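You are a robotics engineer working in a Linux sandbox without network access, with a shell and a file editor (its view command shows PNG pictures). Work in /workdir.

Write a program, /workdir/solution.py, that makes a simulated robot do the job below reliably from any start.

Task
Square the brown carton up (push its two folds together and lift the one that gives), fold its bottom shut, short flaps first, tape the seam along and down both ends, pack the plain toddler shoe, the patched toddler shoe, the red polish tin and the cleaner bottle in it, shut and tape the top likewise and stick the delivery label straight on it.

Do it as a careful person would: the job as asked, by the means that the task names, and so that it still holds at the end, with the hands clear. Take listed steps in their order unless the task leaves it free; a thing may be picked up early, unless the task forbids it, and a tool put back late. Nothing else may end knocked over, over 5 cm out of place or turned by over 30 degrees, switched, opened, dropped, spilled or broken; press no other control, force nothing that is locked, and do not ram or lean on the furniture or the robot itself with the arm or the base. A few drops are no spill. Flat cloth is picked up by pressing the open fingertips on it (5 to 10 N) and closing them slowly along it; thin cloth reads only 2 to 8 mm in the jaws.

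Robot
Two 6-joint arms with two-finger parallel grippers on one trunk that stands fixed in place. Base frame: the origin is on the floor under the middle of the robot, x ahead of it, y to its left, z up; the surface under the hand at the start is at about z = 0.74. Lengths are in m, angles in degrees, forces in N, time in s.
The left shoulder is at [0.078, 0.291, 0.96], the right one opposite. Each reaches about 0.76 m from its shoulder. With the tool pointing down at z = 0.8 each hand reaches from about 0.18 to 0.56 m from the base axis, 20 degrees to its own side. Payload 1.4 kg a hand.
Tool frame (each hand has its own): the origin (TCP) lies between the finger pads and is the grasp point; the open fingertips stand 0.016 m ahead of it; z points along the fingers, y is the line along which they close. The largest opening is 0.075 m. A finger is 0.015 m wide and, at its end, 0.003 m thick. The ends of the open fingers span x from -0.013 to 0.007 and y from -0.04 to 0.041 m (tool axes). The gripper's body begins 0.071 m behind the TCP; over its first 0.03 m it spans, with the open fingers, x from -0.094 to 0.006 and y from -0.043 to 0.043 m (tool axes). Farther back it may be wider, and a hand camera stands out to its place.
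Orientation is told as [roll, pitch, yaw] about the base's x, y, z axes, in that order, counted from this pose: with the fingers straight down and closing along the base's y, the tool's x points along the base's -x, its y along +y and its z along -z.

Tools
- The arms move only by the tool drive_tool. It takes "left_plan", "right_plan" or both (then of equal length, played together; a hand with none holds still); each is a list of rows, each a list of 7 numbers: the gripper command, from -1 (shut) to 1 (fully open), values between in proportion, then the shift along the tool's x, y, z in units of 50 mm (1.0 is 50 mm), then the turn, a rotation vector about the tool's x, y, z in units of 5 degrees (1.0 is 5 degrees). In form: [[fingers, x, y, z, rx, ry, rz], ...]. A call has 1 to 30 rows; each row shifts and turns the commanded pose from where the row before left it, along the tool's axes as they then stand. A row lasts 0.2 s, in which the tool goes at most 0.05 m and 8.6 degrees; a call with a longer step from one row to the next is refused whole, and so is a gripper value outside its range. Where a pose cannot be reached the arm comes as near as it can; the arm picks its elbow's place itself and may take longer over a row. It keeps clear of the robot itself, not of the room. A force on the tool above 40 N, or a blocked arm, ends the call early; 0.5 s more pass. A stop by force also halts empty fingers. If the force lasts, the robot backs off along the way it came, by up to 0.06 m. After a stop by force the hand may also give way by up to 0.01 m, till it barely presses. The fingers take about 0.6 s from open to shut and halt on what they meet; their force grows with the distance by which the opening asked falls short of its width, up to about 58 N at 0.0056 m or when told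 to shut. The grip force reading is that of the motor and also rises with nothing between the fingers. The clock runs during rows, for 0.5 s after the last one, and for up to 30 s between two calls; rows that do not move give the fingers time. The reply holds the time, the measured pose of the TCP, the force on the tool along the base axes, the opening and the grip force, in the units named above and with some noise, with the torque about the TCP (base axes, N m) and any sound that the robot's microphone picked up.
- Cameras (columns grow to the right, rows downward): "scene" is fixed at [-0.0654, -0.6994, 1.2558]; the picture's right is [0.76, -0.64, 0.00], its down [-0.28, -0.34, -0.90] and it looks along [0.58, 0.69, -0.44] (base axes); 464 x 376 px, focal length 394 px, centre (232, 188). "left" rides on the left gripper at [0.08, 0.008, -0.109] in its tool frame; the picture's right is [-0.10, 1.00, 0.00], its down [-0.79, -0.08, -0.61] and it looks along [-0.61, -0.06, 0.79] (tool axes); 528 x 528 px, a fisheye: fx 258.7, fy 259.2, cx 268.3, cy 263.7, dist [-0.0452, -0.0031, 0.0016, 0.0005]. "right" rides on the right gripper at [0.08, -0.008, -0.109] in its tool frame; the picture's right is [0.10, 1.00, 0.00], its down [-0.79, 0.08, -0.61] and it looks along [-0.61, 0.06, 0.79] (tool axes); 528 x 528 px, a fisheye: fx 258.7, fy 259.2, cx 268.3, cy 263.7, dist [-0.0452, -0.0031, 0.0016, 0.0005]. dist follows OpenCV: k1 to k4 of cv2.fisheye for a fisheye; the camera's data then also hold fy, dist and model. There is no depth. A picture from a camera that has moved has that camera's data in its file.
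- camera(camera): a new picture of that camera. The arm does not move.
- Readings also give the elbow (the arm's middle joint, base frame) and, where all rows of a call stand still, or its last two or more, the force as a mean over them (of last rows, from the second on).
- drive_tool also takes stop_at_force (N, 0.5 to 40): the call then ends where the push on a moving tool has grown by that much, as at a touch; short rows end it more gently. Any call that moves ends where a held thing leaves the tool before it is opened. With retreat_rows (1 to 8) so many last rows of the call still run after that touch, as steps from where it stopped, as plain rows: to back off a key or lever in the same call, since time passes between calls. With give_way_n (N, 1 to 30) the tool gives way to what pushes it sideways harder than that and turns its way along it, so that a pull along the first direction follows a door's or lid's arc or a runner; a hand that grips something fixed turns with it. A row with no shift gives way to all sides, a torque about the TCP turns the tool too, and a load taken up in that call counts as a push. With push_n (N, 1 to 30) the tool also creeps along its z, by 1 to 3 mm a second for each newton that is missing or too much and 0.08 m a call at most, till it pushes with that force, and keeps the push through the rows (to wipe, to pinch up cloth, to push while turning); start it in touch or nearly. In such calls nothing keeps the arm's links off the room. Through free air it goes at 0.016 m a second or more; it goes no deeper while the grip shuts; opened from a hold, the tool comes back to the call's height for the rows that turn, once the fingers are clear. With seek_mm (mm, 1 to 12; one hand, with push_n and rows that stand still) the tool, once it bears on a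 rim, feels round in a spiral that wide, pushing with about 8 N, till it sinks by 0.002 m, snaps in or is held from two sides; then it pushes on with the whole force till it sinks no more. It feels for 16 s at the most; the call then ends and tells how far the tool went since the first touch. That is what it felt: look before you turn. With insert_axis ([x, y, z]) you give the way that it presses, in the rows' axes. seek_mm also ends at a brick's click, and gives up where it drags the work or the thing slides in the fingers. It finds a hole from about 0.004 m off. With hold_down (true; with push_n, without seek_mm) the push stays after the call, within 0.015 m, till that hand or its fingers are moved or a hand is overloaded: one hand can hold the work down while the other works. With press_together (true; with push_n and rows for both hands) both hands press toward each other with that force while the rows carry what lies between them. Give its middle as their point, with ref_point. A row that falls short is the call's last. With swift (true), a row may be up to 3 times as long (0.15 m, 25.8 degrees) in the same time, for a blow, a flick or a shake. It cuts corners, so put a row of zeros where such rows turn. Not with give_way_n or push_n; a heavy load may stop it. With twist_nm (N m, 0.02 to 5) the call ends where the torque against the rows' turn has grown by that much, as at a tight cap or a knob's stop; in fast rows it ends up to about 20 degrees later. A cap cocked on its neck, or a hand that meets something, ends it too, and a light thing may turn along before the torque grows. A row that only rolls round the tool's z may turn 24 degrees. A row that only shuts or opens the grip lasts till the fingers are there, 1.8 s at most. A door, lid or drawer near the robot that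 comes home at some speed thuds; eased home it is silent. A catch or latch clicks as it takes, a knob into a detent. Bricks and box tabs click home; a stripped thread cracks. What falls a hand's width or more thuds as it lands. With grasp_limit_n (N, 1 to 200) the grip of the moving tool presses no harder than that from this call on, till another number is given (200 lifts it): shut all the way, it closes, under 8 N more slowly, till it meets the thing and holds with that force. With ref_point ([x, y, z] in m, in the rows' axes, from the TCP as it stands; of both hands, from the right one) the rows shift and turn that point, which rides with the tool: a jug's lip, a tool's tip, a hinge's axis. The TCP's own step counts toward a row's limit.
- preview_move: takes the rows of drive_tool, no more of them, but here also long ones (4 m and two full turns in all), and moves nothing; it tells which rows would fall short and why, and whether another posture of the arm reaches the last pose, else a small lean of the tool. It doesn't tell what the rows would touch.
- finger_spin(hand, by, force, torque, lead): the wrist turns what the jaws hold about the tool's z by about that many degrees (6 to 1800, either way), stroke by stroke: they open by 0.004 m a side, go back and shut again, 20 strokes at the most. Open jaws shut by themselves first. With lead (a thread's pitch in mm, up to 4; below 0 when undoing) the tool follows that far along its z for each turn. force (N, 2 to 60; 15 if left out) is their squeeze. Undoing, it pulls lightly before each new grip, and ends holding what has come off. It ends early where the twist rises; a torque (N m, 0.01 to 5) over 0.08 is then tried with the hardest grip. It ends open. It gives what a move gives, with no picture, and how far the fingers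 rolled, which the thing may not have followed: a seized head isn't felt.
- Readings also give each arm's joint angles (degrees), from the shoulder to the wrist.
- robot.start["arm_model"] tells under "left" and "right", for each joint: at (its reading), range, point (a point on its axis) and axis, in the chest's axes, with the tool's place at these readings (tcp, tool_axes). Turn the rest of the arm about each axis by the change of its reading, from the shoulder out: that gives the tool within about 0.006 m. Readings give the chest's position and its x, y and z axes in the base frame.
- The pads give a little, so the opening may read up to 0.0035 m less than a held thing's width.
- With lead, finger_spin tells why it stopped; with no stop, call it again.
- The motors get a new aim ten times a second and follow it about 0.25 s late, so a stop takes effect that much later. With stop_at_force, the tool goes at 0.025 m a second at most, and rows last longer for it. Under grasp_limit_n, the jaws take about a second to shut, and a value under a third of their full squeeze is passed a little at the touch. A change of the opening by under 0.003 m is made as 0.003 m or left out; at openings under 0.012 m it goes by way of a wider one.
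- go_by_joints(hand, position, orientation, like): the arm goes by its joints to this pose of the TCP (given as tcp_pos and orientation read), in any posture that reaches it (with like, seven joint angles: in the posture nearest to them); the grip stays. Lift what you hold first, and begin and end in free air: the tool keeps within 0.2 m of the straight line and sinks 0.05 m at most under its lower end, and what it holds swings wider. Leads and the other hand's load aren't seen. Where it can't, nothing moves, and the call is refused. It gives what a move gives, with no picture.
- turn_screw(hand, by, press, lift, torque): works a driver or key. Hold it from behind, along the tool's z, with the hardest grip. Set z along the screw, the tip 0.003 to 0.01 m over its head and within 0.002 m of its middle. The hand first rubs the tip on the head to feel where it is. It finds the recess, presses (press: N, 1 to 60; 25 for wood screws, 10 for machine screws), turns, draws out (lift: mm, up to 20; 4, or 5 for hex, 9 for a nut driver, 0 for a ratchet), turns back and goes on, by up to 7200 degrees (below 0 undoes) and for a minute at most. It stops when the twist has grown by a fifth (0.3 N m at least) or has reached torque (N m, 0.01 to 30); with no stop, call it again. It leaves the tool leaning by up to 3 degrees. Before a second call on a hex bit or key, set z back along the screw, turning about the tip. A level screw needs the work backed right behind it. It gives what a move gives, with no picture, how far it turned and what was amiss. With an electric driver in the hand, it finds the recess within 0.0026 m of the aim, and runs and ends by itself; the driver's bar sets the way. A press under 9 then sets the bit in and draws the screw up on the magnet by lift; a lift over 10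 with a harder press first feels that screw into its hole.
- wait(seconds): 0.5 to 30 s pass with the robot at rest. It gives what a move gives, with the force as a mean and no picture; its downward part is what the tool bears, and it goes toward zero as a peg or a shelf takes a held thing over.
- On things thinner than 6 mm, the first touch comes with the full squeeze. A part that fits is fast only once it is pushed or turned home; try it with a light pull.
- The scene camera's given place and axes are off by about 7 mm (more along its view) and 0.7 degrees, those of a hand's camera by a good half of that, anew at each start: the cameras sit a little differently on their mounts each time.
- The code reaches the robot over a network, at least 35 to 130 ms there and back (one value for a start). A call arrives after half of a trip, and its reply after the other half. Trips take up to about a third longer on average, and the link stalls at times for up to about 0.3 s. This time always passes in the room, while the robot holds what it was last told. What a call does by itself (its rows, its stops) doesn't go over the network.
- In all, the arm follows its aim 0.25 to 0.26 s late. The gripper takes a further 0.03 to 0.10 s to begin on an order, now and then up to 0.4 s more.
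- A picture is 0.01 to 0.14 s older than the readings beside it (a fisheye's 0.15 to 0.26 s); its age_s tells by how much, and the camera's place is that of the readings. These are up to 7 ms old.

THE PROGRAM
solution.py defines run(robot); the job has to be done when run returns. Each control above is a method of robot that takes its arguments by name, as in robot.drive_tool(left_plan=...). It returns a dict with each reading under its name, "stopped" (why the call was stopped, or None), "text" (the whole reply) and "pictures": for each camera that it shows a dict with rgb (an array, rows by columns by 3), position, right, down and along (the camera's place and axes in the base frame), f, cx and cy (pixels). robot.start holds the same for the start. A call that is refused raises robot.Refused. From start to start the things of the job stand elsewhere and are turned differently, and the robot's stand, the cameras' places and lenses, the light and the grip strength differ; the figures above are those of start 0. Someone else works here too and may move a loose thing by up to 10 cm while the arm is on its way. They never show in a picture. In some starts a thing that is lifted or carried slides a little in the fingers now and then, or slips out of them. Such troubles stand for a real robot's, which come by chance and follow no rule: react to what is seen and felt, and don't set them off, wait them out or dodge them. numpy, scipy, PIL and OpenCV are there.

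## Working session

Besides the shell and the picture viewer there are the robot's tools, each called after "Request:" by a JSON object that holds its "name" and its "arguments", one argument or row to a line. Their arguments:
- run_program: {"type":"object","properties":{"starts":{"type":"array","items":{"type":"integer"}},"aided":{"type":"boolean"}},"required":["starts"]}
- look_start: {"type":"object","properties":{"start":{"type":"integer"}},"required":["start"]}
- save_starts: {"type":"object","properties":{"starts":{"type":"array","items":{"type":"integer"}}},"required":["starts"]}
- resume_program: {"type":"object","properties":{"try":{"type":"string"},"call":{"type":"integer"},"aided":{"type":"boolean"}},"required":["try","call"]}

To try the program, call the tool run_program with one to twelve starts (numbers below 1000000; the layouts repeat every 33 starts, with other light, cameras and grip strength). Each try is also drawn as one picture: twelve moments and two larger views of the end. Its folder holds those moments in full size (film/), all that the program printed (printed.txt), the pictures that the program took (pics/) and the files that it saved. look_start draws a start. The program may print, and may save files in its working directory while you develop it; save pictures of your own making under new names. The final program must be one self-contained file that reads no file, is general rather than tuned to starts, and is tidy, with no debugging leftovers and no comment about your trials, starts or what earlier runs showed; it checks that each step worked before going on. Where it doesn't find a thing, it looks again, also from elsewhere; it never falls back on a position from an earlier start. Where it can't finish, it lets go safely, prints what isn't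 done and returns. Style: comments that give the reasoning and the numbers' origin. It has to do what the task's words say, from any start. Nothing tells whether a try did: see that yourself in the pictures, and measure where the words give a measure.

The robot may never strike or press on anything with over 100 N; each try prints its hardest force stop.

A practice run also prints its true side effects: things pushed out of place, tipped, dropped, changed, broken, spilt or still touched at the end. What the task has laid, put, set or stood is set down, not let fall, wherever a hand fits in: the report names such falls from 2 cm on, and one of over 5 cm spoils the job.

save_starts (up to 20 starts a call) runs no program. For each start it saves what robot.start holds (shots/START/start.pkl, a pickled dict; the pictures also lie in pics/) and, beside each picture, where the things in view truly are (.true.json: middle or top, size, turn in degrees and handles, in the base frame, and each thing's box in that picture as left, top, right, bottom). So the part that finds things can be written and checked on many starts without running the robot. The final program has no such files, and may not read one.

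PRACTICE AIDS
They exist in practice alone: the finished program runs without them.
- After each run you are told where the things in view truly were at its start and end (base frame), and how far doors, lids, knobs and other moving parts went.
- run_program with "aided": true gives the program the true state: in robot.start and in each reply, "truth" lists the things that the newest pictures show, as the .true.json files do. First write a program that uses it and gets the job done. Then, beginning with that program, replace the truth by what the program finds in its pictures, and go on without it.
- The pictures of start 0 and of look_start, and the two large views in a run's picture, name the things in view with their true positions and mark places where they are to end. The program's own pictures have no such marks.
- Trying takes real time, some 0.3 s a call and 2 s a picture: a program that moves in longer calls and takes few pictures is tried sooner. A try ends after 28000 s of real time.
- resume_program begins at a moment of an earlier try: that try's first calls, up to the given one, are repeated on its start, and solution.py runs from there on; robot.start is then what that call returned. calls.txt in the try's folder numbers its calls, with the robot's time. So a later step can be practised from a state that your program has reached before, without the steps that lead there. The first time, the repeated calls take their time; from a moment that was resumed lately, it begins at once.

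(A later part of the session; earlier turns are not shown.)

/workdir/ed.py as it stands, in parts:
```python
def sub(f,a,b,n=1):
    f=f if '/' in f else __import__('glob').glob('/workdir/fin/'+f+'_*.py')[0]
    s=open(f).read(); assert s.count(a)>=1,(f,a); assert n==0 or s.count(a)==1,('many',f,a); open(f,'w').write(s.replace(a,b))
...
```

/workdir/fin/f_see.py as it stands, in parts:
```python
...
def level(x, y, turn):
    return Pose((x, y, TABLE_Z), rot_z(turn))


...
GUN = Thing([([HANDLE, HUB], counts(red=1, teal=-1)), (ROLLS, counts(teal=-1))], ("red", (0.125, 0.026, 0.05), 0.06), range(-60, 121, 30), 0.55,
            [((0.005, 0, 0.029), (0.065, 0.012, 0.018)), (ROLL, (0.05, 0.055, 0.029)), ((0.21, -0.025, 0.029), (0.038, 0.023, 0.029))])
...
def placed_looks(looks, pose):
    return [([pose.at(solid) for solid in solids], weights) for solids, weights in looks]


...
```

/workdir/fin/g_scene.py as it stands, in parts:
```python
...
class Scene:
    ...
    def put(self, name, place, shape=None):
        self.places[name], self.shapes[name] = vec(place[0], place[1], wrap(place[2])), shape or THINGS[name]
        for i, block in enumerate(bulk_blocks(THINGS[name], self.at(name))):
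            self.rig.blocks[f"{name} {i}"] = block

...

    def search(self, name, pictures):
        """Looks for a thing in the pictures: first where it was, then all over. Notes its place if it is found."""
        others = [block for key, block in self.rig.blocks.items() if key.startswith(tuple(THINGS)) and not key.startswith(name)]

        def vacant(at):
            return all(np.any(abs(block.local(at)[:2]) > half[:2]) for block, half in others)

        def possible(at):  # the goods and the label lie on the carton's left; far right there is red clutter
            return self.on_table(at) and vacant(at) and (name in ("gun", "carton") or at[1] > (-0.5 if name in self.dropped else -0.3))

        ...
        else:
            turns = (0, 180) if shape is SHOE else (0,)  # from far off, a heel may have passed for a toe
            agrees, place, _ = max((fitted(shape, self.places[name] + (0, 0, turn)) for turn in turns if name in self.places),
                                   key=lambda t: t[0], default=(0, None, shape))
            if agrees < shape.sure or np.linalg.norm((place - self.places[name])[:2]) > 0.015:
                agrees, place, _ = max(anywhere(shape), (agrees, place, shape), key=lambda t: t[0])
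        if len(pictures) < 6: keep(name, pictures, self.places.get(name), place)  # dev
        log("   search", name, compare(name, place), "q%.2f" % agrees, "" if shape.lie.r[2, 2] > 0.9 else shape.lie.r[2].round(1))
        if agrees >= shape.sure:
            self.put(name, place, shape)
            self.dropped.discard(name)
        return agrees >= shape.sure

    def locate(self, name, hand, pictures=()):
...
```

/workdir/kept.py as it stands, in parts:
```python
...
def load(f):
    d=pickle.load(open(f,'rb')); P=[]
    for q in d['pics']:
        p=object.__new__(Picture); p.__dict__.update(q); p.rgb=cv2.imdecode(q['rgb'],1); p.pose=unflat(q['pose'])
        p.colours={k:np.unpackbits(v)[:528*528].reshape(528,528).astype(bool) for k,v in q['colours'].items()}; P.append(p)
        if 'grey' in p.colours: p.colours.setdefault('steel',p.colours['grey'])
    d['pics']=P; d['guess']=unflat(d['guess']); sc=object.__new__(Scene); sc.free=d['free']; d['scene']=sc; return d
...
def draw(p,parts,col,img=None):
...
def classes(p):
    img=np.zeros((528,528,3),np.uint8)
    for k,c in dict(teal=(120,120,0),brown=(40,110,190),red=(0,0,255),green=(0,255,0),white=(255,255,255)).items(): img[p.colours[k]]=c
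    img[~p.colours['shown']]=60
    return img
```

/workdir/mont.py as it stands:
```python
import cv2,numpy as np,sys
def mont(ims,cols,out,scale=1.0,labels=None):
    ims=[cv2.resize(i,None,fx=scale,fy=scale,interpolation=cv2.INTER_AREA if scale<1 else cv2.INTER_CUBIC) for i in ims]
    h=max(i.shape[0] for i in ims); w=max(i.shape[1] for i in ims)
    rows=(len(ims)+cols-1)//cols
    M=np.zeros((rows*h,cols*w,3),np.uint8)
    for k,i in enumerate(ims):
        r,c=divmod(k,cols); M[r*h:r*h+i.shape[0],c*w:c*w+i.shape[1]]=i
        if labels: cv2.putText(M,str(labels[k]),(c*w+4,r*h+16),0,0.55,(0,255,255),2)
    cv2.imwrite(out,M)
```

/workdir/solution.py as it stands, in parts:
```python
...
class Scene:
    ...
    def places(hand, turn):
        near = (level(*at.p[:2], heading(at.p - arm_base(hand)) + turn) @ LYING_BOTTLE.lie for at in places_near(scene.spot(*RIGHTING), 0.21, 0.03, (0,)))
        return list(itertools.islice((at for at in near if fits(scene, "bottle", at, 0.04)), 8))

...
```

```bash
cd /workdir && cat kept.py && ls runs/156_start450 | head -80 && grep -v '^#' runs/156_start450/log.txt | cut -c1-200 | head -150
```

```text
# kept.py: load fits saved by keep(); draw overlays
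import glob,pickle,sys,os
from mont import mont
src=''.join(open(f).read() for f in sorted(glob.glob('/workdir/fin/[a-z]_*.py')))
spy=open('/workdir/dev/spy.py').read().replace('open("log.txt", "w")','open("/dev/null","w")')
exec(src+spy); DRY=True
def load(f):
    d=pickle.load(open(f,'rb')); P=[]
    for q in d['pics']:
        p=object.__new__(Picture); p.__dict__.update(q); p.rgb=cv2.imdecode(q['rgb'],1); p.pose=unflat(q['pose'])
        p.colours={k:np.unpackbits(v)[:528*528].reshape(528,528).astype(bool) for k,v in q['colours'].items()}; P.append(p)
        if 'grey' in p.colours: p.colours.setdefault('steel',p.colours['grey'])
    d['pics']=P; d['guess']=unflat(d['guess']); sc=object.__new__(Scene); sc.free=d['free']; d['scene']=sc; return d
def true_carton(d):
    T=d['truth']; g=d['guess']
    if 'brown carton' not in T: return None
    th=next((T[n]['now'] for n in('left wall','right wall') if n in T),None)
    if th is None and 'back wall' in T: th=180-T['back wall']['now']
    f=T['brown carton']; c=np.array(f['centre'][:2])
    if 'back wall' in T: mid=(c+T['back wall']['centre'][:2])/2
    else: return None
    return vec(*mid, f['yaw']+180*round((g.place[2]-f['yaw'])/180), 90-th)
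def draw(p,parts,col,img=None):
    img=p.rgb[...,::-1].copy() if img is None else img
    for solids,_ in parts:
        for s in solids:
            try: h=spatial.ConvexHull(s,qhull_options='QJ')
            except Exception: continue
            E={tuple(sorted(e)) for t in h.simplices for e in itertools.combinations(t,2)} if len(s)>8 else [(i,j) for i in range(len(s)) for j in range(i) if bin(i^j).count('1')==1]
            for i,j in E: cv2.polylines(img,[np.round(16*p.pixels(np.linspace(s[i],s[j],8))).astype(np.int32)],False,col,1,cv2.LINE_AA,4)
    return img
def classes(p):
    img=np.zeros((528,528,3),np.uint8)
    for k,c in dict(teal=(120,120,0),brown=(40,110,190),red=(0,0,255),green=(0,255,0),white=(255,255,255)).items(): img[p.colours[k]]=c
    img[~p.colours['shown']]=60
    return img
calls.txt
film
film.png
fit_062_gun.pkl
fit_067_gun.pkl
fit_080_carton.pkl
fit_091_carton.pkl
fit_1011_carton.pkl
fit_1014_gun.pkl
fit_1019_gun.pkl
fit_1022_gun.pkl
fit_1027_gun.pkl
fit_102_carton.pkl
fit_1030_gun.pkl
fit_1035_gun.pkl
fit_1038_gun.pkl
fit_1043_gun.pkl
fit_1051_held_gun.pkl
fit_1103_carton.pkl
fit_1107_label.pkl
fit_1111_label.pkl
fit_1123_held_label.pkl
fit_1145_held_label.pkl
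fit_1149_gun.pkl
fit_1154_gun.pkl
fit_1166_gun.pkl
fit_138_carton.pkl
fit_154_carton.pkl
fit_183_carton.pkl
fit_199_carton.pkl
fit_244_carton.pkl
fit_247_gun.pkl
fit_252_gun.pkl
fit_255_gun.pkl
fit_260_gun.pkl
fit_263_gun.pkl
fit_268_gun.pkl
fit_271_gun.pkl
fit_276_gun.pkl
fit_279_gun.pkl
fit_284_gun.pkl
fit_287_gun.pkl
fit_299_carton.pkl
fit_302_gun.pkl
fit_307_gun.pkl
fit_310_gun.pkl
fit_315_gun.pkl
fit_318_gun.pkl
fit_323_gun.pkl
fit_326_gun.pkl
fit_331_gun.pkl
fit_334_gun.pkl
fit_339_gun.pkl
fit_342_gun.pkl
fit_354_carton.pkl
fit_357_gun.pkl
fit_362_gun.pkl
fit_365_gun.pkl
fit_370_gun.pkl
fit_373_gun.pkl
fit_378_gun.pkl
fit_381_gun.pkl
fit_386_gun.pkl
fit_389_gun.pkl
fit_394_gun.pkl
fit_397_gun.pkl
fit_409_carton.pkl
fit_412_gun.pkl
fit_417_gun.pkl
fit_420_gun.pkl
fit_425_gun.pkl
fit_428_gun.pkl
fit_433_gun.pkl
fit_436_gun.pkl
fit_441_gun.pkl
fit_444_gun.pkl
fit_449_gun.pkl
fit_452_gun.pkl
fit_464_carton.pkl
fit_467_gun.pkl
== 0 look round  call 0 t0 cpu0
calibrate 1472 [221 197 203 217 174  90 179 215 112 171 161  27  83 141  90 122 281 107 153] miss 0.34 play 0.62 errors 0.65
   search gun 0.426 -0.505 9 q0.80 
   search carton 0.506 -0.144 -76 off 2 -1 1 q0.97 
   card 0.77 -0.44 -0.03
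   search label 0.697 0.204 25 off 1 1 1 q0.94 
   search plain shoe 0.532 0.260 242 off -0 1 2 q0.61 
   search patched shoe 0.428 0.128 -3 off -2 1 1 q0.49 
   search tin 0.562 0.136 0 off 1 -0 0 q0.80 
   search bottle 0.705 0.005 0 off 1 1 0 q0.66 
   clutter [ 0.53 -0.72] [0.05 0.04]
   clutter [ 0.8  -0.73] [0.08 0.1 ]
   clutter [ 0.88 -0.75] [0.04 0.05]
   clutter [ 0.89 -0.55] [0.03 0.04]
   edge 0.3 ends [-0.77  0.48]
== 1 put the tape gun aside  call 59 t74 cpu20
   best reach the left fold 0 1
   best reach the left fold 0 1
   search gun 0.426 -0.505 9 off 4 -1 0 q0.71 
   best carry the gun  1
   search gun 0.425 -0.503 10 off 3 1 1 q0.70 
== 2 put the goods aside  call 76 t117 cpu21
== 3 slide the flat carton into reach  call 77 t120 cpu21
   search carton 0.506 -0.143 -76 off 2 1 1 q0.95 
   best reach the flat carton (33, 0) 1
   best reach the flat carton (33, 0) 1
   search carton 0.441 -0.251 -90 off -0 -2 2 q0.98 
   best reach the flat carton (33, 0) 1
   best reach the flat carton (33, 0) 1
   search carton 0.431 -0.255 -90 off -1 -0 2 q0.98 
== 4 square the carton up  call 102 t168 cpu22
   best reach the left fold 0 1
   best back the left fold 52 2
   table left -0.0025
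   table right -0.0012
   edge 0.1963 0.0089
   watch (12, 5) 0.406 [436, -166, 752] y-92 t3
   watch (72, 3) 0.334 [437, -166, 744] y-92 t1
   watch back [436, -167, 743] y-92 t1
   watch (112, 2) 0.241 [434, -169, 746] y-94 t0
   watch 95 [432, -168, 742] y-93 t0
   watch 141 [432, -165, 742] y-93 t0
   watch end [432, -165, 742] y-93 t0
   carton 0.432 -0.156 88 off -0 4 0 shear 4 q0.84
== 5 stand it bottom up  call 138 t248 cpu22
   best stand the carton up -8 1.58
   carton 0.411 -0.170 109 off 1 5 0 shear 0 q0.99
== 6 fold the short bottom flaps  call 154 t281 cpu25
   best reach the short flaps 0 1.73
   best reach the short flaps 10 1.3
   watch [16. 15.] [328, -197, 882] y-72 t90
   watch [31. 28.] [328, -197, 881] y-72 t90
   watch [54. 50.] [327, -197, 881] y-72 t90
   watch [92. 91.] [327, -197, 881] y-72 t90
   watch [117. 117.] [327, -197, 881] y-72 t90
   watch [141. 142.] [327, -197, 881] y-72 t90
   watch [147. 149.] [327, -197, 881] y-72 t90
   watch [74. 72.] [327, -197, 881] y-72 t90
   carton 0.412 -0.169 109 off 1 3 1 shear 0 q0.95
== 7 bring it between the hands  call 183 t335 cpu25
   best reach the near flap 0 1.1
   carton 0.420 -0.110 132 off -2 6 1 shear 0 q1.01
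== 8 have the tape gun ready  call 199 t358 cpu26
== 9 fold the long bottom flaps  call 199 t358 cpu26
   long margins {'left': [33, 36, 43], 'right': [49, 51, 51]}
   angles 10 [11.  8.] [-1. -4.  0.] [1. 1. 0.] L[1, -76, 261] R[-1, 79, 261] box [-6, 2] y-0.3 t90
   angles 16 [13. 13.] [-1. -4. -0.] [ 1.  1. -0.] L[1, -74, 261] R[0, 74, 261] box [-6, 1] y-0.3 t90
   angles 22 [16. 17.] [-2. -0. -1.] [-0. -2.  2.] L[0, -71, 259] R[1, 70, 256] box [-6, 1] y-0.3 t90
   angles 28 [22. 25.] [-1.  4. -1.] [-1. -4.  3.] L[-1, -64, 256] R[0, 61, 255] box [-6, 1] y-0.3 t90
   angles 35 [32. 33.] [-0.  6. -1.] [-1. -5.  4.] L[-1, -55, 252] R[1, 53, 251] box [-6, 1] y-0.3 t90
   angles 43 [41. 41.] [-0.  8. -1.] [-2. -7.  5.] L[0, -46, 247] R[1, 47, 246] box [-6, 1] y-0.3 t90
   angles 52 [49. 51.] [-0.  9. -2.] [-2. -8.  6.] L[0, -40, 241] R[1, 39, 238] box [-6, 1] y-0.3 t90
   angles 63 [64. 64.] [-1.  3. -1.] [-3. -7.  5.] L[2, -26, 229] R[-2, 31, 227] box [-6, 0] y-0.3 t90
   angles 76 [80. 76.] [-4. -1.  2.] [-2. -3.  2.] L[12, -21, 212] R[-15, 23, 216] box [-13, -5] y0.7 t90
   angles 90 [91. 86.] [-4. -0.  0.] [ 1.  4. -6.] L[19, -21, 199] R[-31, 16, 206] box [-13, -3] y0.7 t90
   carton 0.431 -0.115 134 off 0 3 1 shear 2 q0.99
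== 10 tape the bottom  call 244 t404 cpu29
   search gun 0.323 -0.699 22 off 1 5 -2 q0.74 
   best grip the gun  1
   search gun 0.324 -0.701 24 off 2 3 -1 q0.50 
   search gun 0.323 -0.699 22 off 1 5 -2 q0.73 
   best grip the gun  1
   search gun 0.326 -0.703 25 off 4 1 0 q0.40 
   search gun 0.323 -0.699 22 off 1 5 -2 q0.73 
   best grip the gun  1
   search gun 0.324 -0.700 23 off 2 4 -2 q0.44 
   search gun 0.323 -0.700 22 off 1 4 -2 q0.72 
   best grip the gun  1
   search gun 0.324 -0.702 24 off 2 2 -1 q0.42 
   search gun 0.322 -0.700 22 off -0 4 -2 q0.72 
   best grip the gun  1
   search gun 0.324 -0.700 23 off 2 4 -2 q0.50 
   search gun 0.322 -0.702 24 off -0 2 -1 q0.74 
TROUBLE  the gun does not stay in one place | take < tape
   carton 0.430 -0.115 133 off 0 3 0 shear 2 q0.95
== 8 have the tape gun ready  call 299 t484 cpu32
== 9 fold the long bottom flaps  call 299 t484 cpu32
== 10 tape the bottom  call 299 t484 cpu32
   search gun 0.324 -0.700 24 off 2 4 -1 q0.72 
   best grip the gun  1
   search gun 0.324 -0.700 24 off 2 4 -1 q0.45 
   search gun 0.321 -0.700 24 off -1 4 -1 q0.73 
   best grip the gun  1
   search gun 0.325 -0.700 24 off 3 4 -1 q0.47 
   search gun 0.324 -0.700 24 off 2 4 -1 q0.73 
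   best grip the gun  1
   search gun 0.326 -0.703 25 off 4 1 0 q0.42 
   search gun 0.323 -0.702 24 off 1 2 -1 q0.73 
   best grip the gun  1
   search gun 0.326 -0.702 25 off 4 2 -0 q0.47 
   search gun 0.321 -0.702 24 off -1 2 -1 q0.74 
   best grip the gun  1
   search gun 0.324 -0.703 25 off 2 1 -0 q0.43 
   search gun 0.325 -0.702 24 off 3 2 -1 q0.73 
TROUBLE  the gun does not stay in one place | take < tape
   carton 0.430 -0.114 133 off 0 4 0 shear 2 q0.87
== 8 have the tape gun ready  call 354 t568 cpu36
== 9 fold the long bottom flaps  call 354 t568 cpu36
== 10 tape the bottom  call 354 t568 cpu36
   search gun 0.322 -0.702 24 off 0 2 -1 q0.72 
   best grip the gun  1
   search gun 0.324 -0.701 24 off 2 3 -1 q0.53 
   search gun 0.325 -0.702 24 off 3 2 -1 q0.74 
   best grip the gun  1
   search gun 0.325 -0.702 24 off 3 2 -1 q0.40 
   search gun 0.322 -0.702 24 off 0 2 -1 q0.74 
   best grip the gun  1
   search gun 0.324 -0.701 24 off 2 3 -1 q0.48 
   search gun 0.323 -0.703 24 off 1 1 -1 q0.73 
   best grip the gun  1
   search gun 0.324 -0.701 24 off 2 3 -1 q0.47 
   search gun 0.325 -0.703 24 off 3 1 -1 q0.72 
   best grip the gun  1
   search gun 0.325 -0.702 24 off 3 2 -1 q0.39 
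   search gun 0.323 -0.703 24 off 1 1 -1 q0.73 
TROUBLE  the gun does not stay in one place | take < tape
   carton 0.431 -0.114 133 off 1 4 0 shear 2 q0.98
== 8 have the tape gun ready  call 409 t650 cpu40
== 9 fold the long bottom flaps  call 409 t650 cpu40
== 10 tape the bottom  call 409 t650 cpu40
   search gun 0.325 -0.701 24 off 3 3 -1 q0.74 
   best grip the gun  1
   search gun 0.325 -0.701 24 off 3 3 -1 q0.48 
   search gun 0.324 -0.703 24 off 2 1 -1 q0.73 
   best grip the gun  1
   search gun 0.325 -0.702 24 off 3 2 -1 q0.51 
   search gun 0.322 -0.703 24 off 0 1 -1 q0.73 
   best grip the gun  1
   search gun 0.324 -0.702 24 off 2 2 -1 q0.50 
   search gun 0.324 -0.702 24 off 2 2 -1 q0.75 
```

```bash
cd /workdir && cat > t_450.py <<'E'
from kept import *
ims=[]
for f in ['runs/156_start450/fit_252_gun.pkl','runs/156_start450/fit_260_gun.pkl','runs/156_start453/'+sorted(os.listdir('runs/156_start453'))[0]][:2]:
    d=load(f); p=d['pics'][0]
    pl=d['found'] if 'found' in d else None
    print(d.keys())
    g=d['guess']
    ims+= [draw(p,placed_looks(GUN.looks,level(*g)),(255,0,255)),classes(p)]
cv2.imwrite('v/m1.png',np.vstack([np.hstack(ims[:2]),np.hstack(ims[2:])]))
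E
python3 t_450.py; sed -n 240,281p fin/g_scene.py; sed -n 1,45p fin/h_goods.py
```

```text
dict_keys(['name', 'pics', 'guess', 'x', 'truth', 'free', 'scene'])
dict_keys(['name', 'pics', 'guess', 'x', 'truth', 'free', 'scene'])
                self.rig.park(OTHER[hand])
        return self.at(name)

    def known(self, name, hand):
        """Where a thing lies; one that has fallen is looked for first."""
        return self.locate(name, hand) if name in self.dropped else self.at(name)

    def set_carton(self, carton):
        self.remove("carton")
        self.carton, self.rig.blocks["carton"] = carton, carton.block()

    def carton_pictures(self, *hands):
        """Two pictures of the carton, low enough to show where it meets the table."""
        pictures = []
        for h in hands:
            pictures += itertools.islice(self.views(h, self.carton.block()[0].p - 0.03 * UP, 0.36, 45), 2 // len(hands))
        return pictures

    def fit_carton(self, pictures, carton, shear_step=0.0):
        x = (*carton.place, carton.shear)
        for steps in ((0.02, 0.02, 6, 0), (0.006, 0.006, 2, shear_step)):
            x, agrees = fit(pictures, lambda x: carton.at(x).looks(), x, steps, self.on_table, leeway=0.04, most=4, halvings=4)
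        return carton.at(x), agrees

    def locate_carton(self, *hands, shear_step=0.0):
        """Fits the carton where it should be; failing that, from guesses all round and with new pictures."""
        pictures = self.carton_pictures(*hands)
        carton, agrees = max((self.fit_carton(pictures, c, shear_step) for c in (self.carton, *self.outcomes)), key=lambda f: f[1])
        for _ in range(2):
            if agrees < 0.8:
                guesses = itertools.product((-0.07, 0, 0.07), (-0.07, 0, 0.07), (-25, 0, 25))
                carton, agrees = max((self.fit_carton(pictures, carton.at(carton.place + by), shear_step) for by in guesses), key=lambda f: f[1])
                self.set_carton(carton)
                pictures = self.carton_pictures(*hands)
                carton, agrees = self.fit_carton(pictures, carton, shear_step)
        self.set_carton(carton)
        keep("carton", pictures, carton, vec(*carton.place, carton.shear))  # dev
        log("   carton", compare("box", carton), "shear %.0f q%.2f" % (carton.shear, agrees))
        if agrees < 0.8:
            raise Trouble("the carton does not look as it should")
        self.outcomes = []
        return carton


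def tipped(place, r, corner=FINGERTIP):
    """The hand's pose with axes r that has a corner of its fingertips at a place."""
    return Pose(place - r @ corner, r)


def leaning(direction, lean):
    """Tool axes: fingers down, their ramp facing a direction, then pointing that way by `lean` degrees."""
    return rot_z(direction) @ rot(vec(0, 1, 0), -lean) @ FINGERS_DOWN


def clear_of(pose, by=0.06):
    """Where the hand comes from, and goes back to."""
    return pose.shifted(by * unit(UP - pose.r[:, 2]))


def easiest(options, merit):
    """The first option of full merit (1), else the best one, after its merit; (0, None) if none has any."""
    found = (0.0, None)
    for option in options:
        found = max(found, (merit(option), option), key=lambda f: f[0])
        if found[0] >= 1:
            break
    return found


def best(options, merit, what):
    most, found = easiest(options, merit)
    if most <= 0:
        raise Trouble(f"no way is found to {what}")
    log("   best", what, found if not isinstance(found, Pose) and len(str(found)) < 60 else "", round(most, 2))
    return found


# How a thing is held: the hand's pose in the thing's frame, the opening to come with, the least and the most
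# that the jaws read on it, and their force.
Grip = collections.namedtuple("Grip", "pose opening widths force")
PAD, PAD_TIP = vec(-0.009, 0, 0), vec(-0.003, 0, 0.011)  # the pads' middle, and their end


def shoe_grip(side, ramp, lean):
    """A shoe's sides taper, and it slips from a grip across them. So one finger goes inside and pinches the collar;
    with the hand tilted by 13 degrees, as the collar is, the shoe stays level."""
    tip = vec(-0.043 if ramp == 0 else -0.037, 0.02 * side, 0.02)
```

View /workdir/v/m1.png

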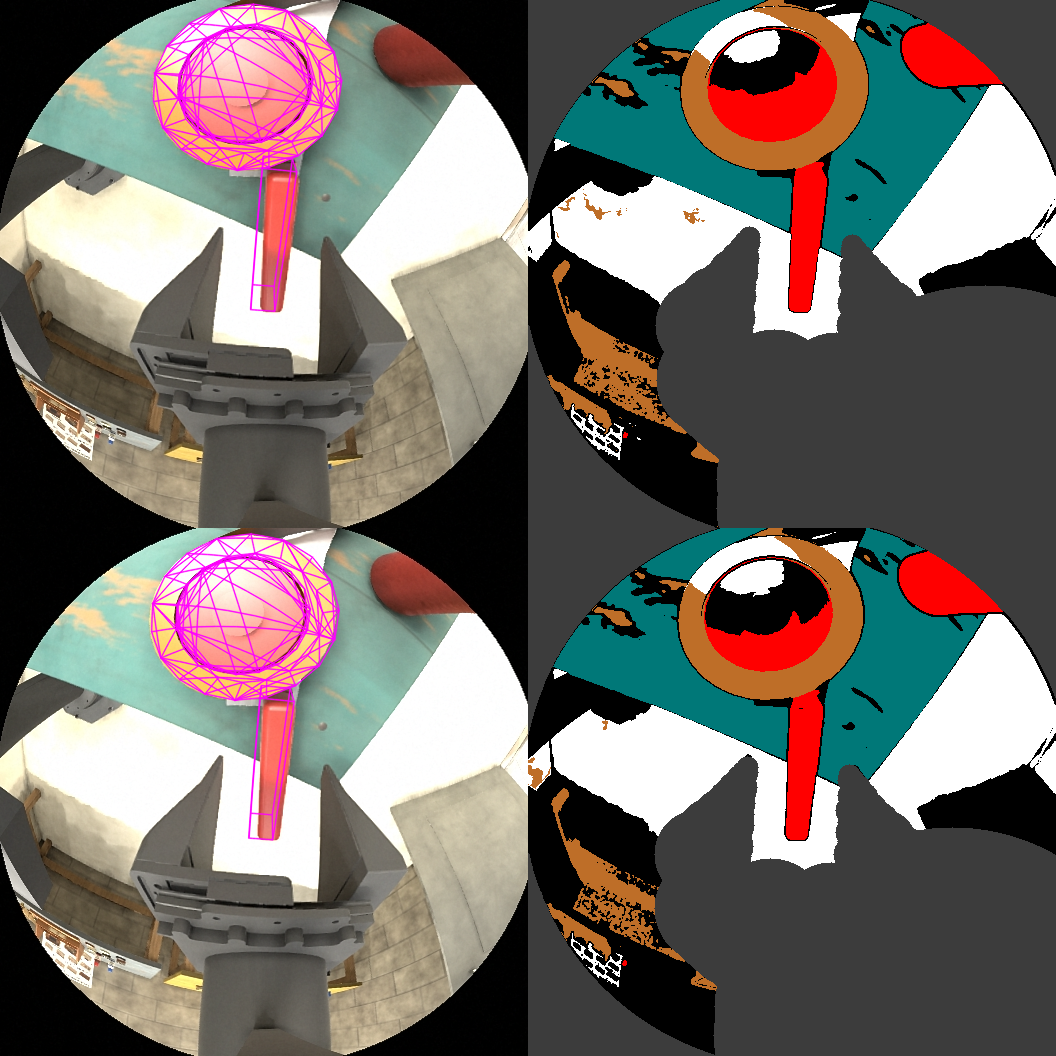

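```bash
cd /workdir && grep -n "\.search(\|\.locate(" fin/*.py | cut -c1-220; cat ed.py; cat final.py | head -50
```

```text
fin/g_scene.py:100:                for block, half in bulk_blocks(THINGS[name], self.locate(name, "left" if names[0] == "label" else "right", pictures)):
fin/g_scene.py:231:        if not (pictures and self.search(name, pictures)):
fin/g_scene.py:235:                if len(pictures) > (name in self.dropped) and self.search(name, pictures):  # it takes two to tell how it lies
fin/g_scene.py:245:        return self.locate(name, hand) if name in self.dropped else self.at(name)
fin/h_goods.py:94:    at = scene.locate(name, hand)
fin/h_goods.py:101:        at = scene.locate(name, hand, [scene.look(hand)])
fin/i_carton.py:228:        flat = scene.locate("carton", "right")
fin/j_seal.py:316:    feeder = scene.locate("label", "left")
fin/j_seal.py:324:        if np.linalg.norm(scene.locate("label", "left", [scene.look("left")]).p - feeder.p) < 0.015:
fin/j_seal.py:326:        feeder = scene.locate("label", "left")
fin/k_job.py:14:        scene.locate("gun", "right")
def sub(f,a,b,n=1):
    f=f if '/' in f else __import__('glob').glob('/workdir/fin/'+f+'_*.py')[0]
    s=open(f).read(); assert s.count(a)>=1,(f,a); assert n==0 or s.count(a)==1,('many',f,a); open(f,'w').write(s.replace(a,b))
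def cut(f,a,b,new):
    """replace from the start of a up to (not including) b"""
    f=f if '/' in f else __import__('glob').glob('/workdir/fin/'+f+'_*.py')[0]
    s=open(f).read(); assert s.count(a)==1,(f,a,s.count(a)); i=s.index(a); j=s.index(b,i+1) if b else len(s); open(f,'w').write(s[:i]+new+s[j:])
# final.py: builds the tidy solution.py from fin/ (development lines taken out)
import glob,re,ast,sys
lines=''.join(open(f).read() for f in sorted(glob.glob('/workdir/fin/[a-z]_*.py'))).split('\n')
src='\n'.join(l for l in lines if not l.rstrip().endswith('# dev') and not re.match(r'\s*log\(',l))
compile(src,'solution.py','exec')
for w in ('log(','watch(','keep(','peek(','compare(','true_box','tips(','SPY','truth'):
    for l in src.split('\n'):
        if re.search(r'(?<![\w.])'+re.escape(w),l): print('LEFT OVER',l)
open(sys.argv[1] if len(sys.argv)>1 else '/workdir/solution.py','w').write(src); print(len(src.split('\n')),'lines')
```

```bash
cd /workdir && cp -r fin fin_156 && python3 - <<'E'
from ed import *
sub('g','''    def search(self, name, pictures):
        """Looks for a thing in the pictures: first where it was, then all over. Notes its place if it is found."""''',
'''    def search(self, name, pictures, just_seen=False):
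        """Looks for a thing in the pictures: first where it was, then all over. Notes its place if it is found."""''')
sub('g','''        if agrees >= shape.sure:
            self.put(name, place, shape)
            self.dropped.discard(name)
        return agrees >= shape.sure
''','''        # Close by, a lamp's glare may wash half of a thing's colour out: one that has not stirred needs less proof.
        found = agrees >= shape.sure or (just_seen and agrees > shape.sure / 2 and np.all(abs(place - self.places[name]) < (0.008, 0.008, 6)))
        if found:
            self.put(name, place, shape)
            self.dropped.discard(name)
        return found
''')
sub('g','if not (pictures and self.search(name, pictures)):','if not (pictures and self.search(name, pictures, name in self.places)):')
E
grep -h "search tin" runs/156_start450/log.txt | cut -c1-100; grep -c "search gun" runs/156_start450/log.txt; grep "search gun" runs/156_start450/log.txt | awk '$NF<"q0.55" {print $3,$4,$5,$NF}' | sort | uniq -c | sort -k5 | head -8;  sed -n 310,330p fin/j_seal.py
```

```text
   search tin 0.562 0.136 0 off 1 -0 0 q0.80 
   search tin 0.562 0.136 0 off 1 0 0 q0.39 
   search tin 0.563 0.136 0 off 2 -0 0 q0.61 
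   search tin 0.562 0.138 0 off 1 2 0 q0.82 
   search tin 0.563 0.139 0 off 2 3 0 q0.62 
   search tin 0.562 0.137 0 off 1 1 0 q0.36 
   search tin 0.562 0.136 0 off 1 -0 0 q0.59 
   search tin 0.562 0.137 0 off 1 1 0 q0.83 
   search tin 0.429 -0.058 -44 off -1 2 0 q0.82 
   search tin 0.431 -0.059 -44 off 1 1 0 q0.73 
86
      1 0.324 -0.703 25 q0.31
      1 0.326 -0.707 26 q0.37
      1 0.325 -0.702 24 q0.39
      1 0.326 -0.703 25 q0.39
      1 0.325 -0.702 24 q0.40
      1 0.325 -0.703 25 q0.40
      1 0.326 -0.703 25 q0.40
      1 0.326 -0.704 25 q0.40
    def presser(x, y, up=0.0, push=0.0):
        return (goal @ tipped(vec(x, y, up), leaning(132, 36), EDGE_END)).pressing(-push * UP)

    rig.park("left")
    scene.locate_carton("right")
    rig.park("right")
    feeder = scene.locate("label", "left")
    rig.fingers(left=0.024, right=0)
    for _ in range(4):
        # The label is stiff: jaws that slope by over 30 degrees would lever it against the feeder.
        how = best(itertools.product((22, 30), (0, -10, 10, -20, 20, -30, 30, 45, -45), (1, -1)),
                   lambda k: min(rig.ease("left", drawing(*k), 0.024, "label"), margin("left", *laid(label_place(scene), k)) / 8), "reach the label")
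        way = drawing(*how)
        rig.travel("left", way[0])  # from lower down the label is seen too much edge on
        if np.linalg.norm(scene.locate("label", "left", [scene.look("left")]).p - feeder.p) < 0.015:
            break
        feeder = scene.locate("label", "left")
    else:
        raise Trouble("the label's feeder does not stay in one place")
    rig.move(speed=0.06, left=way[1])
    rig.settle("left")
```

```bash
cd /workdir && python3 final.py && python3 unused.py solution.py && cp solution.py final_157.py
```

```text
LEFT OVER     """log(red / green) and log(blue / green) of each pixel: they hardly change with light and shade."""
2519 lines
unused top ['run']
attrs never read set()
longest line 161
```

Request:
{"name": "run_program", "arguments": {
  "starts": [450,442]
}}

```text
start 450: the program ran to its end; ended at 1062 s after 622 calls; force stops 0; side effects: none; picture: runs/157_start450/film.png
truly, at the start (base frame, m): brown carton middle [0.485, -0.061, 0.742], turned -77.0 degrees; plain toddler shoe middle [0.532, 0.259, 0.761], turned 151.0 degrees; brown carton inside top [0.437, -0.072, 0.828], turned -77.0 degrees; patched toddler shoe middle [0.43, 0.127, 0.761], turned -94.0 degrees; red polish tin middle [0.561, 0.136, 0.752], turned -93.0 degrees; cleaner bottle middle [0.704, 0.004, 0.784], turned 91.0 degrees; delivery label middle [0.696, 0.203, 0.815], turned -66.0 degrees; brown carton left bottom flap middle [0.385, -0.049, 0.749], turned to 0.0 degrees (shut 90.0, open 0.0); brown carton front bottom flap middle [0.389, -0.084, 0.742], turned to 0.0 degrees (shut 90.0, open 0.0); brown carton left wall middle [0.477, -0.026, 0.749], turned to 2.0 degrees (shut 90.0, open 0.0); brown carton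 back bottom flap middle [0.429, -0.249, 0.752], turned to 0.0 degrees (shut 90.0, open 0.0); brown carton right bottom flap middle [0.441, -0.282, 0.745], turned to -0.0 degrees (shut 90.0, open 0.0); brown carton back wall middle [0.525, -0.226, 0.752], turned to 178.0 degrees (shut 90.0, open 0.0); brown carton left top flap middle [0.569, -0.004, 0.749], turned to 0.0 degrees (shut 90.0, open 0.0); brown carton front top flap middle [0.581, -0.037, 0.742], turned to 0.0 degrees (shut 90.0, open 0.0); brown carton right wall middle [0.533, -0.26, 0.745], turned to 2.0 degrees (shut 90.0, open 0.0)
truly, at the end (base frame, m): brown carton middle [0.486, -0.281, 0.797], turned -83.0 degrees; plain toddler shoe middle [0.448, -0.25, 0.768], turned 7.0 degrees; brown carton inside top [0.4, -0.292, 0.748], turned -83.0 degrees; patched toddler shoe middle [0.347, -0.265, 0.768], turned 16.0 degrees; red polish tin middle [0.414, -0.361, 0.76], turned 175.0 degrees; cleaner bottle middle [0.703, 0.003, 0.784], turned 91.0 degrees; delivery label middle [0.696, 0.203, 0.815], turned -66.0 degrees; brown carton back top flap middle [0.314, -0.297, 0.896], turned to 1.0 degrees (shut 90.0, open 0.0); brown carton right top flap middle [0.415, -0.41, 0.892], turned to 0.0 degrees (shut 90.0, open 0.0); brown carton front top flap middle [0.486, -0.281, 0.896], turned to -0.5 degrees (shut 90.0, open 0.0); brown carton left top flap middle [0.384, -0.168, 0.892], turned to -0.0 degrees (shut 90.0, open 0.0); brown carton back wall middle [0.313, -0.297, 0.797], turned to 87.9 degrees (shut 90.0, open 0.0); brown carton right wall middle [0.415, -0.41, 0.797], turned to 92.1 degrees (shut 90.0, open 0.0); brown carton left wall middle [0.384, -0.168, 0.797], turned to 92.1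 degrees (shut 90.0, open 0.0); brown carton right bottom flap middle [0.411, -0.367, 0.746], turned to 90.0 degrees (shut 90.0, open 0.0); brown carton back bottom flap middle [0.356, -0.292, 0.742], turned to 90.2 degrees (shut 90.0, open 0.0)
truly, parts that move: brown carton left bottom flap turns from 90 (shut) to 0 (open) degrees: 0 at the start, 0 to 153.2 on the way, 90 at the end; brown carton front bottom flap turns from 90 (shut) to 0 (open) degrees: 0 at the start, -1.8 to 90.3 on the way, 90.2 at the end; brown carton left wall turns from 90 (shut) to 0 (open) degrees: 2 at the start, 2 to 135 on the way, 92.1 at the end; brown carton back bottom flap turns from 90 (shut) to 0 (open) degrees: 0 at the start, -10.4 to 90.3 on the way, 90.2 at the end; brown carton right bottom flap turns from 90 (shut) to 0 (open) degrees: -0 at the start, -0 to 145.8 on the way, 90 at the end; brown carton back wall turns from 90 (shut) to 0 (open) degrees: 178 at the start, 45 to 178 on the way, 87.9 at the end; brown carton left top flap turns from 90 (shut) to 0 (open) degrees: 0 at the start, 0 to 0 on the way, -0 at the end; brown carton front top flap turns from 90 (shut) to 0 (open) degrees: 0 at the start, -10.1 to 3.4 on the way, -0.5 at the end
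Trying to pack the plain shoe: a move was stopped: stopped in row 13 (right hand): the held thing left the tool; the commanded pose is now the measured one
Trying to pack the bottle: a move was stopped: stopped in row 4 (left hand): the held thing left the tool; the commanded pose is now the measured one
Trying to pack the bottle: no way is found to reach the bottle
Trying to pack the bottle: no way is found to reach the bottle
Trying to pack the bottle: no way is found to reach the bottle
Trying to pack the bottle: no way is found to reach the bottle
Trying to pack the bottle: no way is found to reach the bottle
Not done: pack the bottle; bring the carton between the hands; fold the short top flaps; set it straight again; have the tape gun ready again; fold the long top flaps; tape the top; put the tape gun down; stick the label on; see that the label lies straight

start 442: the program ran to its end; ended at 1502 s after 793 calls; force stops 0; side effects: none; picture: runs/157_start442/film.png
truly, at the start (base frame, m): brown carton middle [0.405, -0.21, 0.742], turned -74.0 degrees; plain toddler shoe middle [0.334, 0.185, 0.761], turned 31.0 degrees; brown carton inside top [0.357, -0.224, 0.828], turned -74.0 degrees; patched toddler shoe middle [0.286, 0.026, 0.761], turned 81.0 degrees; red polish tin middle [0.417, -0.013, 0.752], turned -92.0 degrees; cleaner bottle middle [0.495, 0.037, 0.784], turned -173.0 degrees; delivery label middle [0.499, 0.145, 0.815], turned -74.0 degrees; brown carton left bottom flap middle [0.304, -0.202, 0.749], turned to 0.0 degrees (shut 90.0, open 0.0); brown carton front bottom flap middle [0.31, -0.237, 0.742], turned to 0.0 degrees (shut 90.0, open 0.0); brown carton left wall middle [0.396, -0.176, 0.749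], turned to 2.0 degrees (shut 90.0, open 0.0); brown carton left top flap middle [0.487, -0.151, 0.749], turned to 0.0 degrees (shut 90.0, open 0.0); brown carton back bottom flap middle [0.355, -0.4, 0.752], turned to 0.0 degrees (shut 90.0, open 0.0); brown carton front top flap middle [0.5, -0.184, 0.742], turned to 0.0 degrees (shut 90.0, open 0.0); brown carton back wall middle [0.451, -0.374, 0.752], turned to 178.0 degrees (shut 90.0, open 0.0); brown carton right bottom flap middle [0.369, -0.433, 0.745], turned to -0.0 degrees (shut 90.0, open 0.0); brown carton right wall middle [0.46, -0.408, 0.745], turned to 2.0 degrees (shut 90.0, open 0.0)
truly, at the end (base frame, m): brown carton middle [0.491, -0.054, 0.797], turned -49.0 degrees; delivery label middle [0.388, -0.135, 0.855], turned -140.0 degrees; brown carton back top flap middle [0.388, -0.135, 0.853], turned to 90.2 degrees (shut 90.0, open 0.0); brown carton right top flap middle [0.476, -0.167, 0.847], turned to 92.5 degrees (shut 90.0, open 0.0); brown carton back wall middle [0.355, -0.163, 0.797], turned to 87.9 degrees (shut 90.0, open 0.0); brown carton right wall middle [0.503, -0.201, 0.797], turned to 92.1 degrees (shut 90.0, open 0.0); brown carton front top flap middle [0.458, -0.083, 0.853], turned to 90.2 degrees (shut 90.0, open 0.0); brown carton left top flap middle [0.37, -0.05, 0.849], turned to 90.0 degrees (shut 90.0, open 0.0)
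truly, parts that move: brown carton left bottom flap turns from 90 (shut) to 0 (open) degrees: 0 at the start, 0 to 154.3 on the way, 89.7 at the end; brown carton front bottom flap turns from 90 (shut) to 0 (open) degrees: 0 at the start, -2.1 to 90.3 on the way, 90 at the end; brown carton left wall turns from 90 (shut) to 0 (open) degrees: 2 at the start, 2 to 135 on the way, 92.1 at the end; brown carton left top flap turns from 90 (shut) to 0 (open) degrees: 0 at the start, 0 to 144.6 on the way, 90 at the end; brown carton back bottom flap turns from 90 (shut) to 0 (open) degrees: 0 at the start, -10.2 to 90.3 on the way, 90 at the end; brown carton front top flap turns from 90 (shut) to 0 (open) degrees: 0 at the start, -11.6 to 90.3 on the way, 90.2 at the end; brown carton back wall turns from 90 (shut) to 0 (open) degrees: 178 at the start, 45 to 178 on the way, 87.9 at the end; brown carton right bottom flap turns from 90 (shut) to 0 (open) degrees: -0 at the start, -0 to 148.1 on the way, 89.7 at the end
Trying to tape the bottom: a move was stopped: stopped in row 1 (right hand): the held thing left the tool; the commanded pose is now the measured one
```

```bash
cd /workdir && tail -n 75 runs/157_start450/calls.txt | cut -c1-170; ls runs/157_start450/pics | tail -20; cat show.py; grep -n "def make_room" -A42 fin/i_carton.py; grep -v '^#' runs/156_start450/log.txt | grep -A22 "pack the bottle" | cut -c1-150
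```

```text
548 968.3 s wait
549 968.4 s camera
550 970.0 s drive_tool
551 971.0 s wait
552 971.1 s camera
553 973.8 s drive_tool
554 975.1 s drive_tool
555 977.7 s drive_tool
556 979.5 s drive_tool
557 980.6 s wait
558 980.6 s camera
559 982.6 s drive_tool
560 983.6 s wait
561 983.7 s camera
562 985.8 s drive_tool
563 987.1 s drive_tool
564 988.3 s drive_tool
565 990.0 s drive_tool
566 991.8 s drive_tool
567 992.9 s wait
568 992.9 s camera
569 994.9 s drive_tool
570 996.0 s wait
571 996.0 s camera
572 998.0 s drive_tool
573 999.4 s drive_tool
574 1000.5 s drive_tool
575 1002.3 s drive_tool
576 1004.1 s drive_tool
577 1005.1 s wait
578 1005.2 s camera
579 1007.2 s drive_tool
580 1008.2 s wait
581 1008.2 s camera
582 1010.2 s drive_tool
583 1011.6 s drive_tool
584 1012.7 s drive_tool
585 1014.5 s drive_tool
586 1016.4 s drive_tool
587 1017.4 s wait
588 1017.5 s camera
589 1019.5 s drive_tool
590 1020.5 s wait
591 1020.5 s camera
592 1022.4 s drive_tool
593 1023.7 s drive_tool
594 1025.1 s drive_tool
595 1026.9 s drive_tool
596 1028.7 s drive_tool
597 1029.8 s wait
598 1029.8 s camera
599 1031.8 s drive_tool
600 1032.9 s wait
601 1032.9 s camera
602 1036.2 s drive_tool
603 1037.2 s wait
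604 1037.3 s camera
605 1038.5 s drive_tool
606 1040.9 s drive_tool
607 1041.6 s drive_tool
608 1042.7 s wait
609 1042.7 s camera
610 1044.9 s drive_tool
611 1047.3 s drive_tool
612 1048.6 s drive_tool
613 1050.9 s drive_tool
614 1051.7 s drive_tool
615 1052.8 s drive_tool
616 1054.3 s drive_tool
617 1056.0 s drive_tool
618 1057.3 s drive_tool
619 1058.8 s drive_tool
620 1059.8 s wait
621 1060.0 s camera
622 1062.3 s drive_tool
625_right.json
625_right.png
632_right.json
632_right.png
635_right.json
635_right.png
642_right.json
642_right.png
645_right.json
645_right.png
652_right.json
652_right.png
655_right.json
655_right.png
659_right.json
659_right.png
664_right.json
664_right.png
676_right.json
676_right.png
import sys,glob,os
from mont import *
# show.py run [pattern|indices...] 
run=sorted(glob.glob('runs/*'+sys.argv[1]+'*'))[-1] if sys.argv[1]!='-' else max(glob.glob('runs/*'),key=os.path.getmtime)
fs=[f for f in sorted(glob.glob(run+'/pics/*.png')) if not os.path.basename(f).startswith('000')]
a=sys.argv[2:]
cols=int(a[0]) if a else 4; sc=float(a[1]) if len(a)>1 else 0.8
if len(a)>2:
    if a[2] in('scene','left','right'): fs=[f for f in fs if a[2] in f]; a=a[1:]
    if len(a)>2: fs=eval('fs['+a[2]+']') if ':' in a[2] else [fs[int(i)] for i in a[2].split(',')]
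print(run,len(fs))
mont([cv2.imread(f) for f in fs],cols,'v/m1.png',sc,[os.path.basename(f)[:-4] for f in fs])
435:def make_room(scene, name):
436-    """The hand needs 4 cm beside a thing, and that much more is allowed for each attempt that has failed. If it has
437-    fallen nearer to the open carton, the carton is drawn 9 cm farther from it, or as far as it can still be packed."""
438-    rig, box, lies = scene.rig, scene.carton.frame(), bulk_balls(THINGS[name], scene.at(name))
439-    packing, foot = [pose for packed in GOODS for pose in lowering(packed)[1]], vec(*OUTSIDE, 0.1)
440-
441-    def merit(to):
442-        way = sliding(box, to)
443-        gaps = [gap_to_block(lies, at, foot) for at in way]
444-        if gaps[1] <= gaps[0] or to.p[0] < scene.edge + 0.09 or margin("right", *(to @ pose for pose in packing)) < 5:
445-            return 0
446-        room = [rig.room(block_balls(at.shifted(0.012 * UP), (*OUTSIDE, 0.012)), "table", "carton", name) for at in way]
447-        return (min(room) >= min(room[0], 0.015)) * (gaps[-1] - gaps[0]) / 0.09
448-
449-    if gap_to_block(lies, box, foot) < 0.04 * scene.attempts[name]:
450-        gain, to = easiest(places_near(box, 0.15, 0.025, (0, -15, 15)), merit)
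451-        if gain > 0.2:
452-            rig.park("left")
453-            shift(scene, (*to.p[:2], heading(to.r[:, 0]), 0))
454-
455-
456-def tip_over(scene):
457-    """Lays the standing carton down, its open end toward the robot.
458-
459-    Each hand's pads straddle an end wall's upper edge near the front, and make a pivot that it swings on. They creep by
460-    some 4 mm meanwhile, so their front corners keep 22 mm from the wall's upper and front edges.
461-    """
462-    rig, carton, edge = scene.rig, scene.locate_carton("right"), scene.spot(*TIPPING)
463-    if carton.lower == SHUT:  # it has dropped that way
464-        return
465-    lying = Carton((*edge.at((0, -carton.below - 0.008, 0))[:2], heading(edge.r[:, 0])), True, SHUT, OPEN)
466-    far, high = OUTSIDE[1] + 0.063, carton.height() - 0.022  # the pivot, from the edge that the carton rolls on
467-
468-    def pivot(angle):
469-        # Lifted, it hangs at 57 degrees; till then it is free to be carried to where it is to lie.
470-        c, s = cs(max(angle, 50))
471-        at = (carton.frame() @ Pose((0, far - OUTSIDE[1], 0))).toward(edge @ Pose((0, far * c - high * s, 0)), min(angle / 45, 1))
472-        return at.shifted((high * cs(angle)[0] + far * cs(angle)[1] + np.interp(angle, (0, 45, 55), (0, 0.008, 0))) * UP)
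473-
474-    def pad(h, at, ahead, gap=0.0, push=0.0):
475-        inward = -SIDE[h] * at.r[:, 0]
476-        along = inward * (0.85 if h == "left" else 0.75) - UP - at.r[:, 1] * ahead
477-        r = rot_z(-0.35 * (heading(at.r[:, 0]) - 90)) @ tool_axes(along, at.r[:, 1])
== 17 pack the bottle  call 811 t1304 cpu65
   search bottle 0.705 0.005 0 off 1 1 0 q0.57 
   best carry the bottle  1
   search bottle 0.706 0.004 0 off 2 0 0 q0.52 
   carton 0.397 -0.290 98 off 1 0 0 shear -2 q0.97
   search bottle 0.425 -0.060 -44 off -2 1 0 q0.95 
   best grip the bottle  1
   search bottle 0.424 -0.061 -44 off -3 0 0 q0.93 
   packed bottle [-2.  0. 48.] turn -30 tilt 0
   seen bottle q0.99
== 18 bring the carton between the hands  call 856 t1379 cpu66
   best reach the near flap 0 2.97
   carton 0.423 -0.110 131 off 1 3 0 shear -2 q0.98
== 19 fold the short top flaps  call 872 t1400 cpu67
   best reach the long flaps (0, 30) 1.88
   best reach the long flaps (0, 0) 1.63
   watch spread [490, -59, 797] y-49 t90
   carton 0.423 -0.110 131 off 1 4 0 shear -2 q0.97
   best reach the short flaps 0 1.9
   best reach the short flaps 30 1.58
   watch [17. 14.] [490, -59, 797] y-49 t90
   watch [29. 28.] [490, -59, 797] y-49 t90
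   watch [52. 54.] [490, -59, 797] y-49 t90
```

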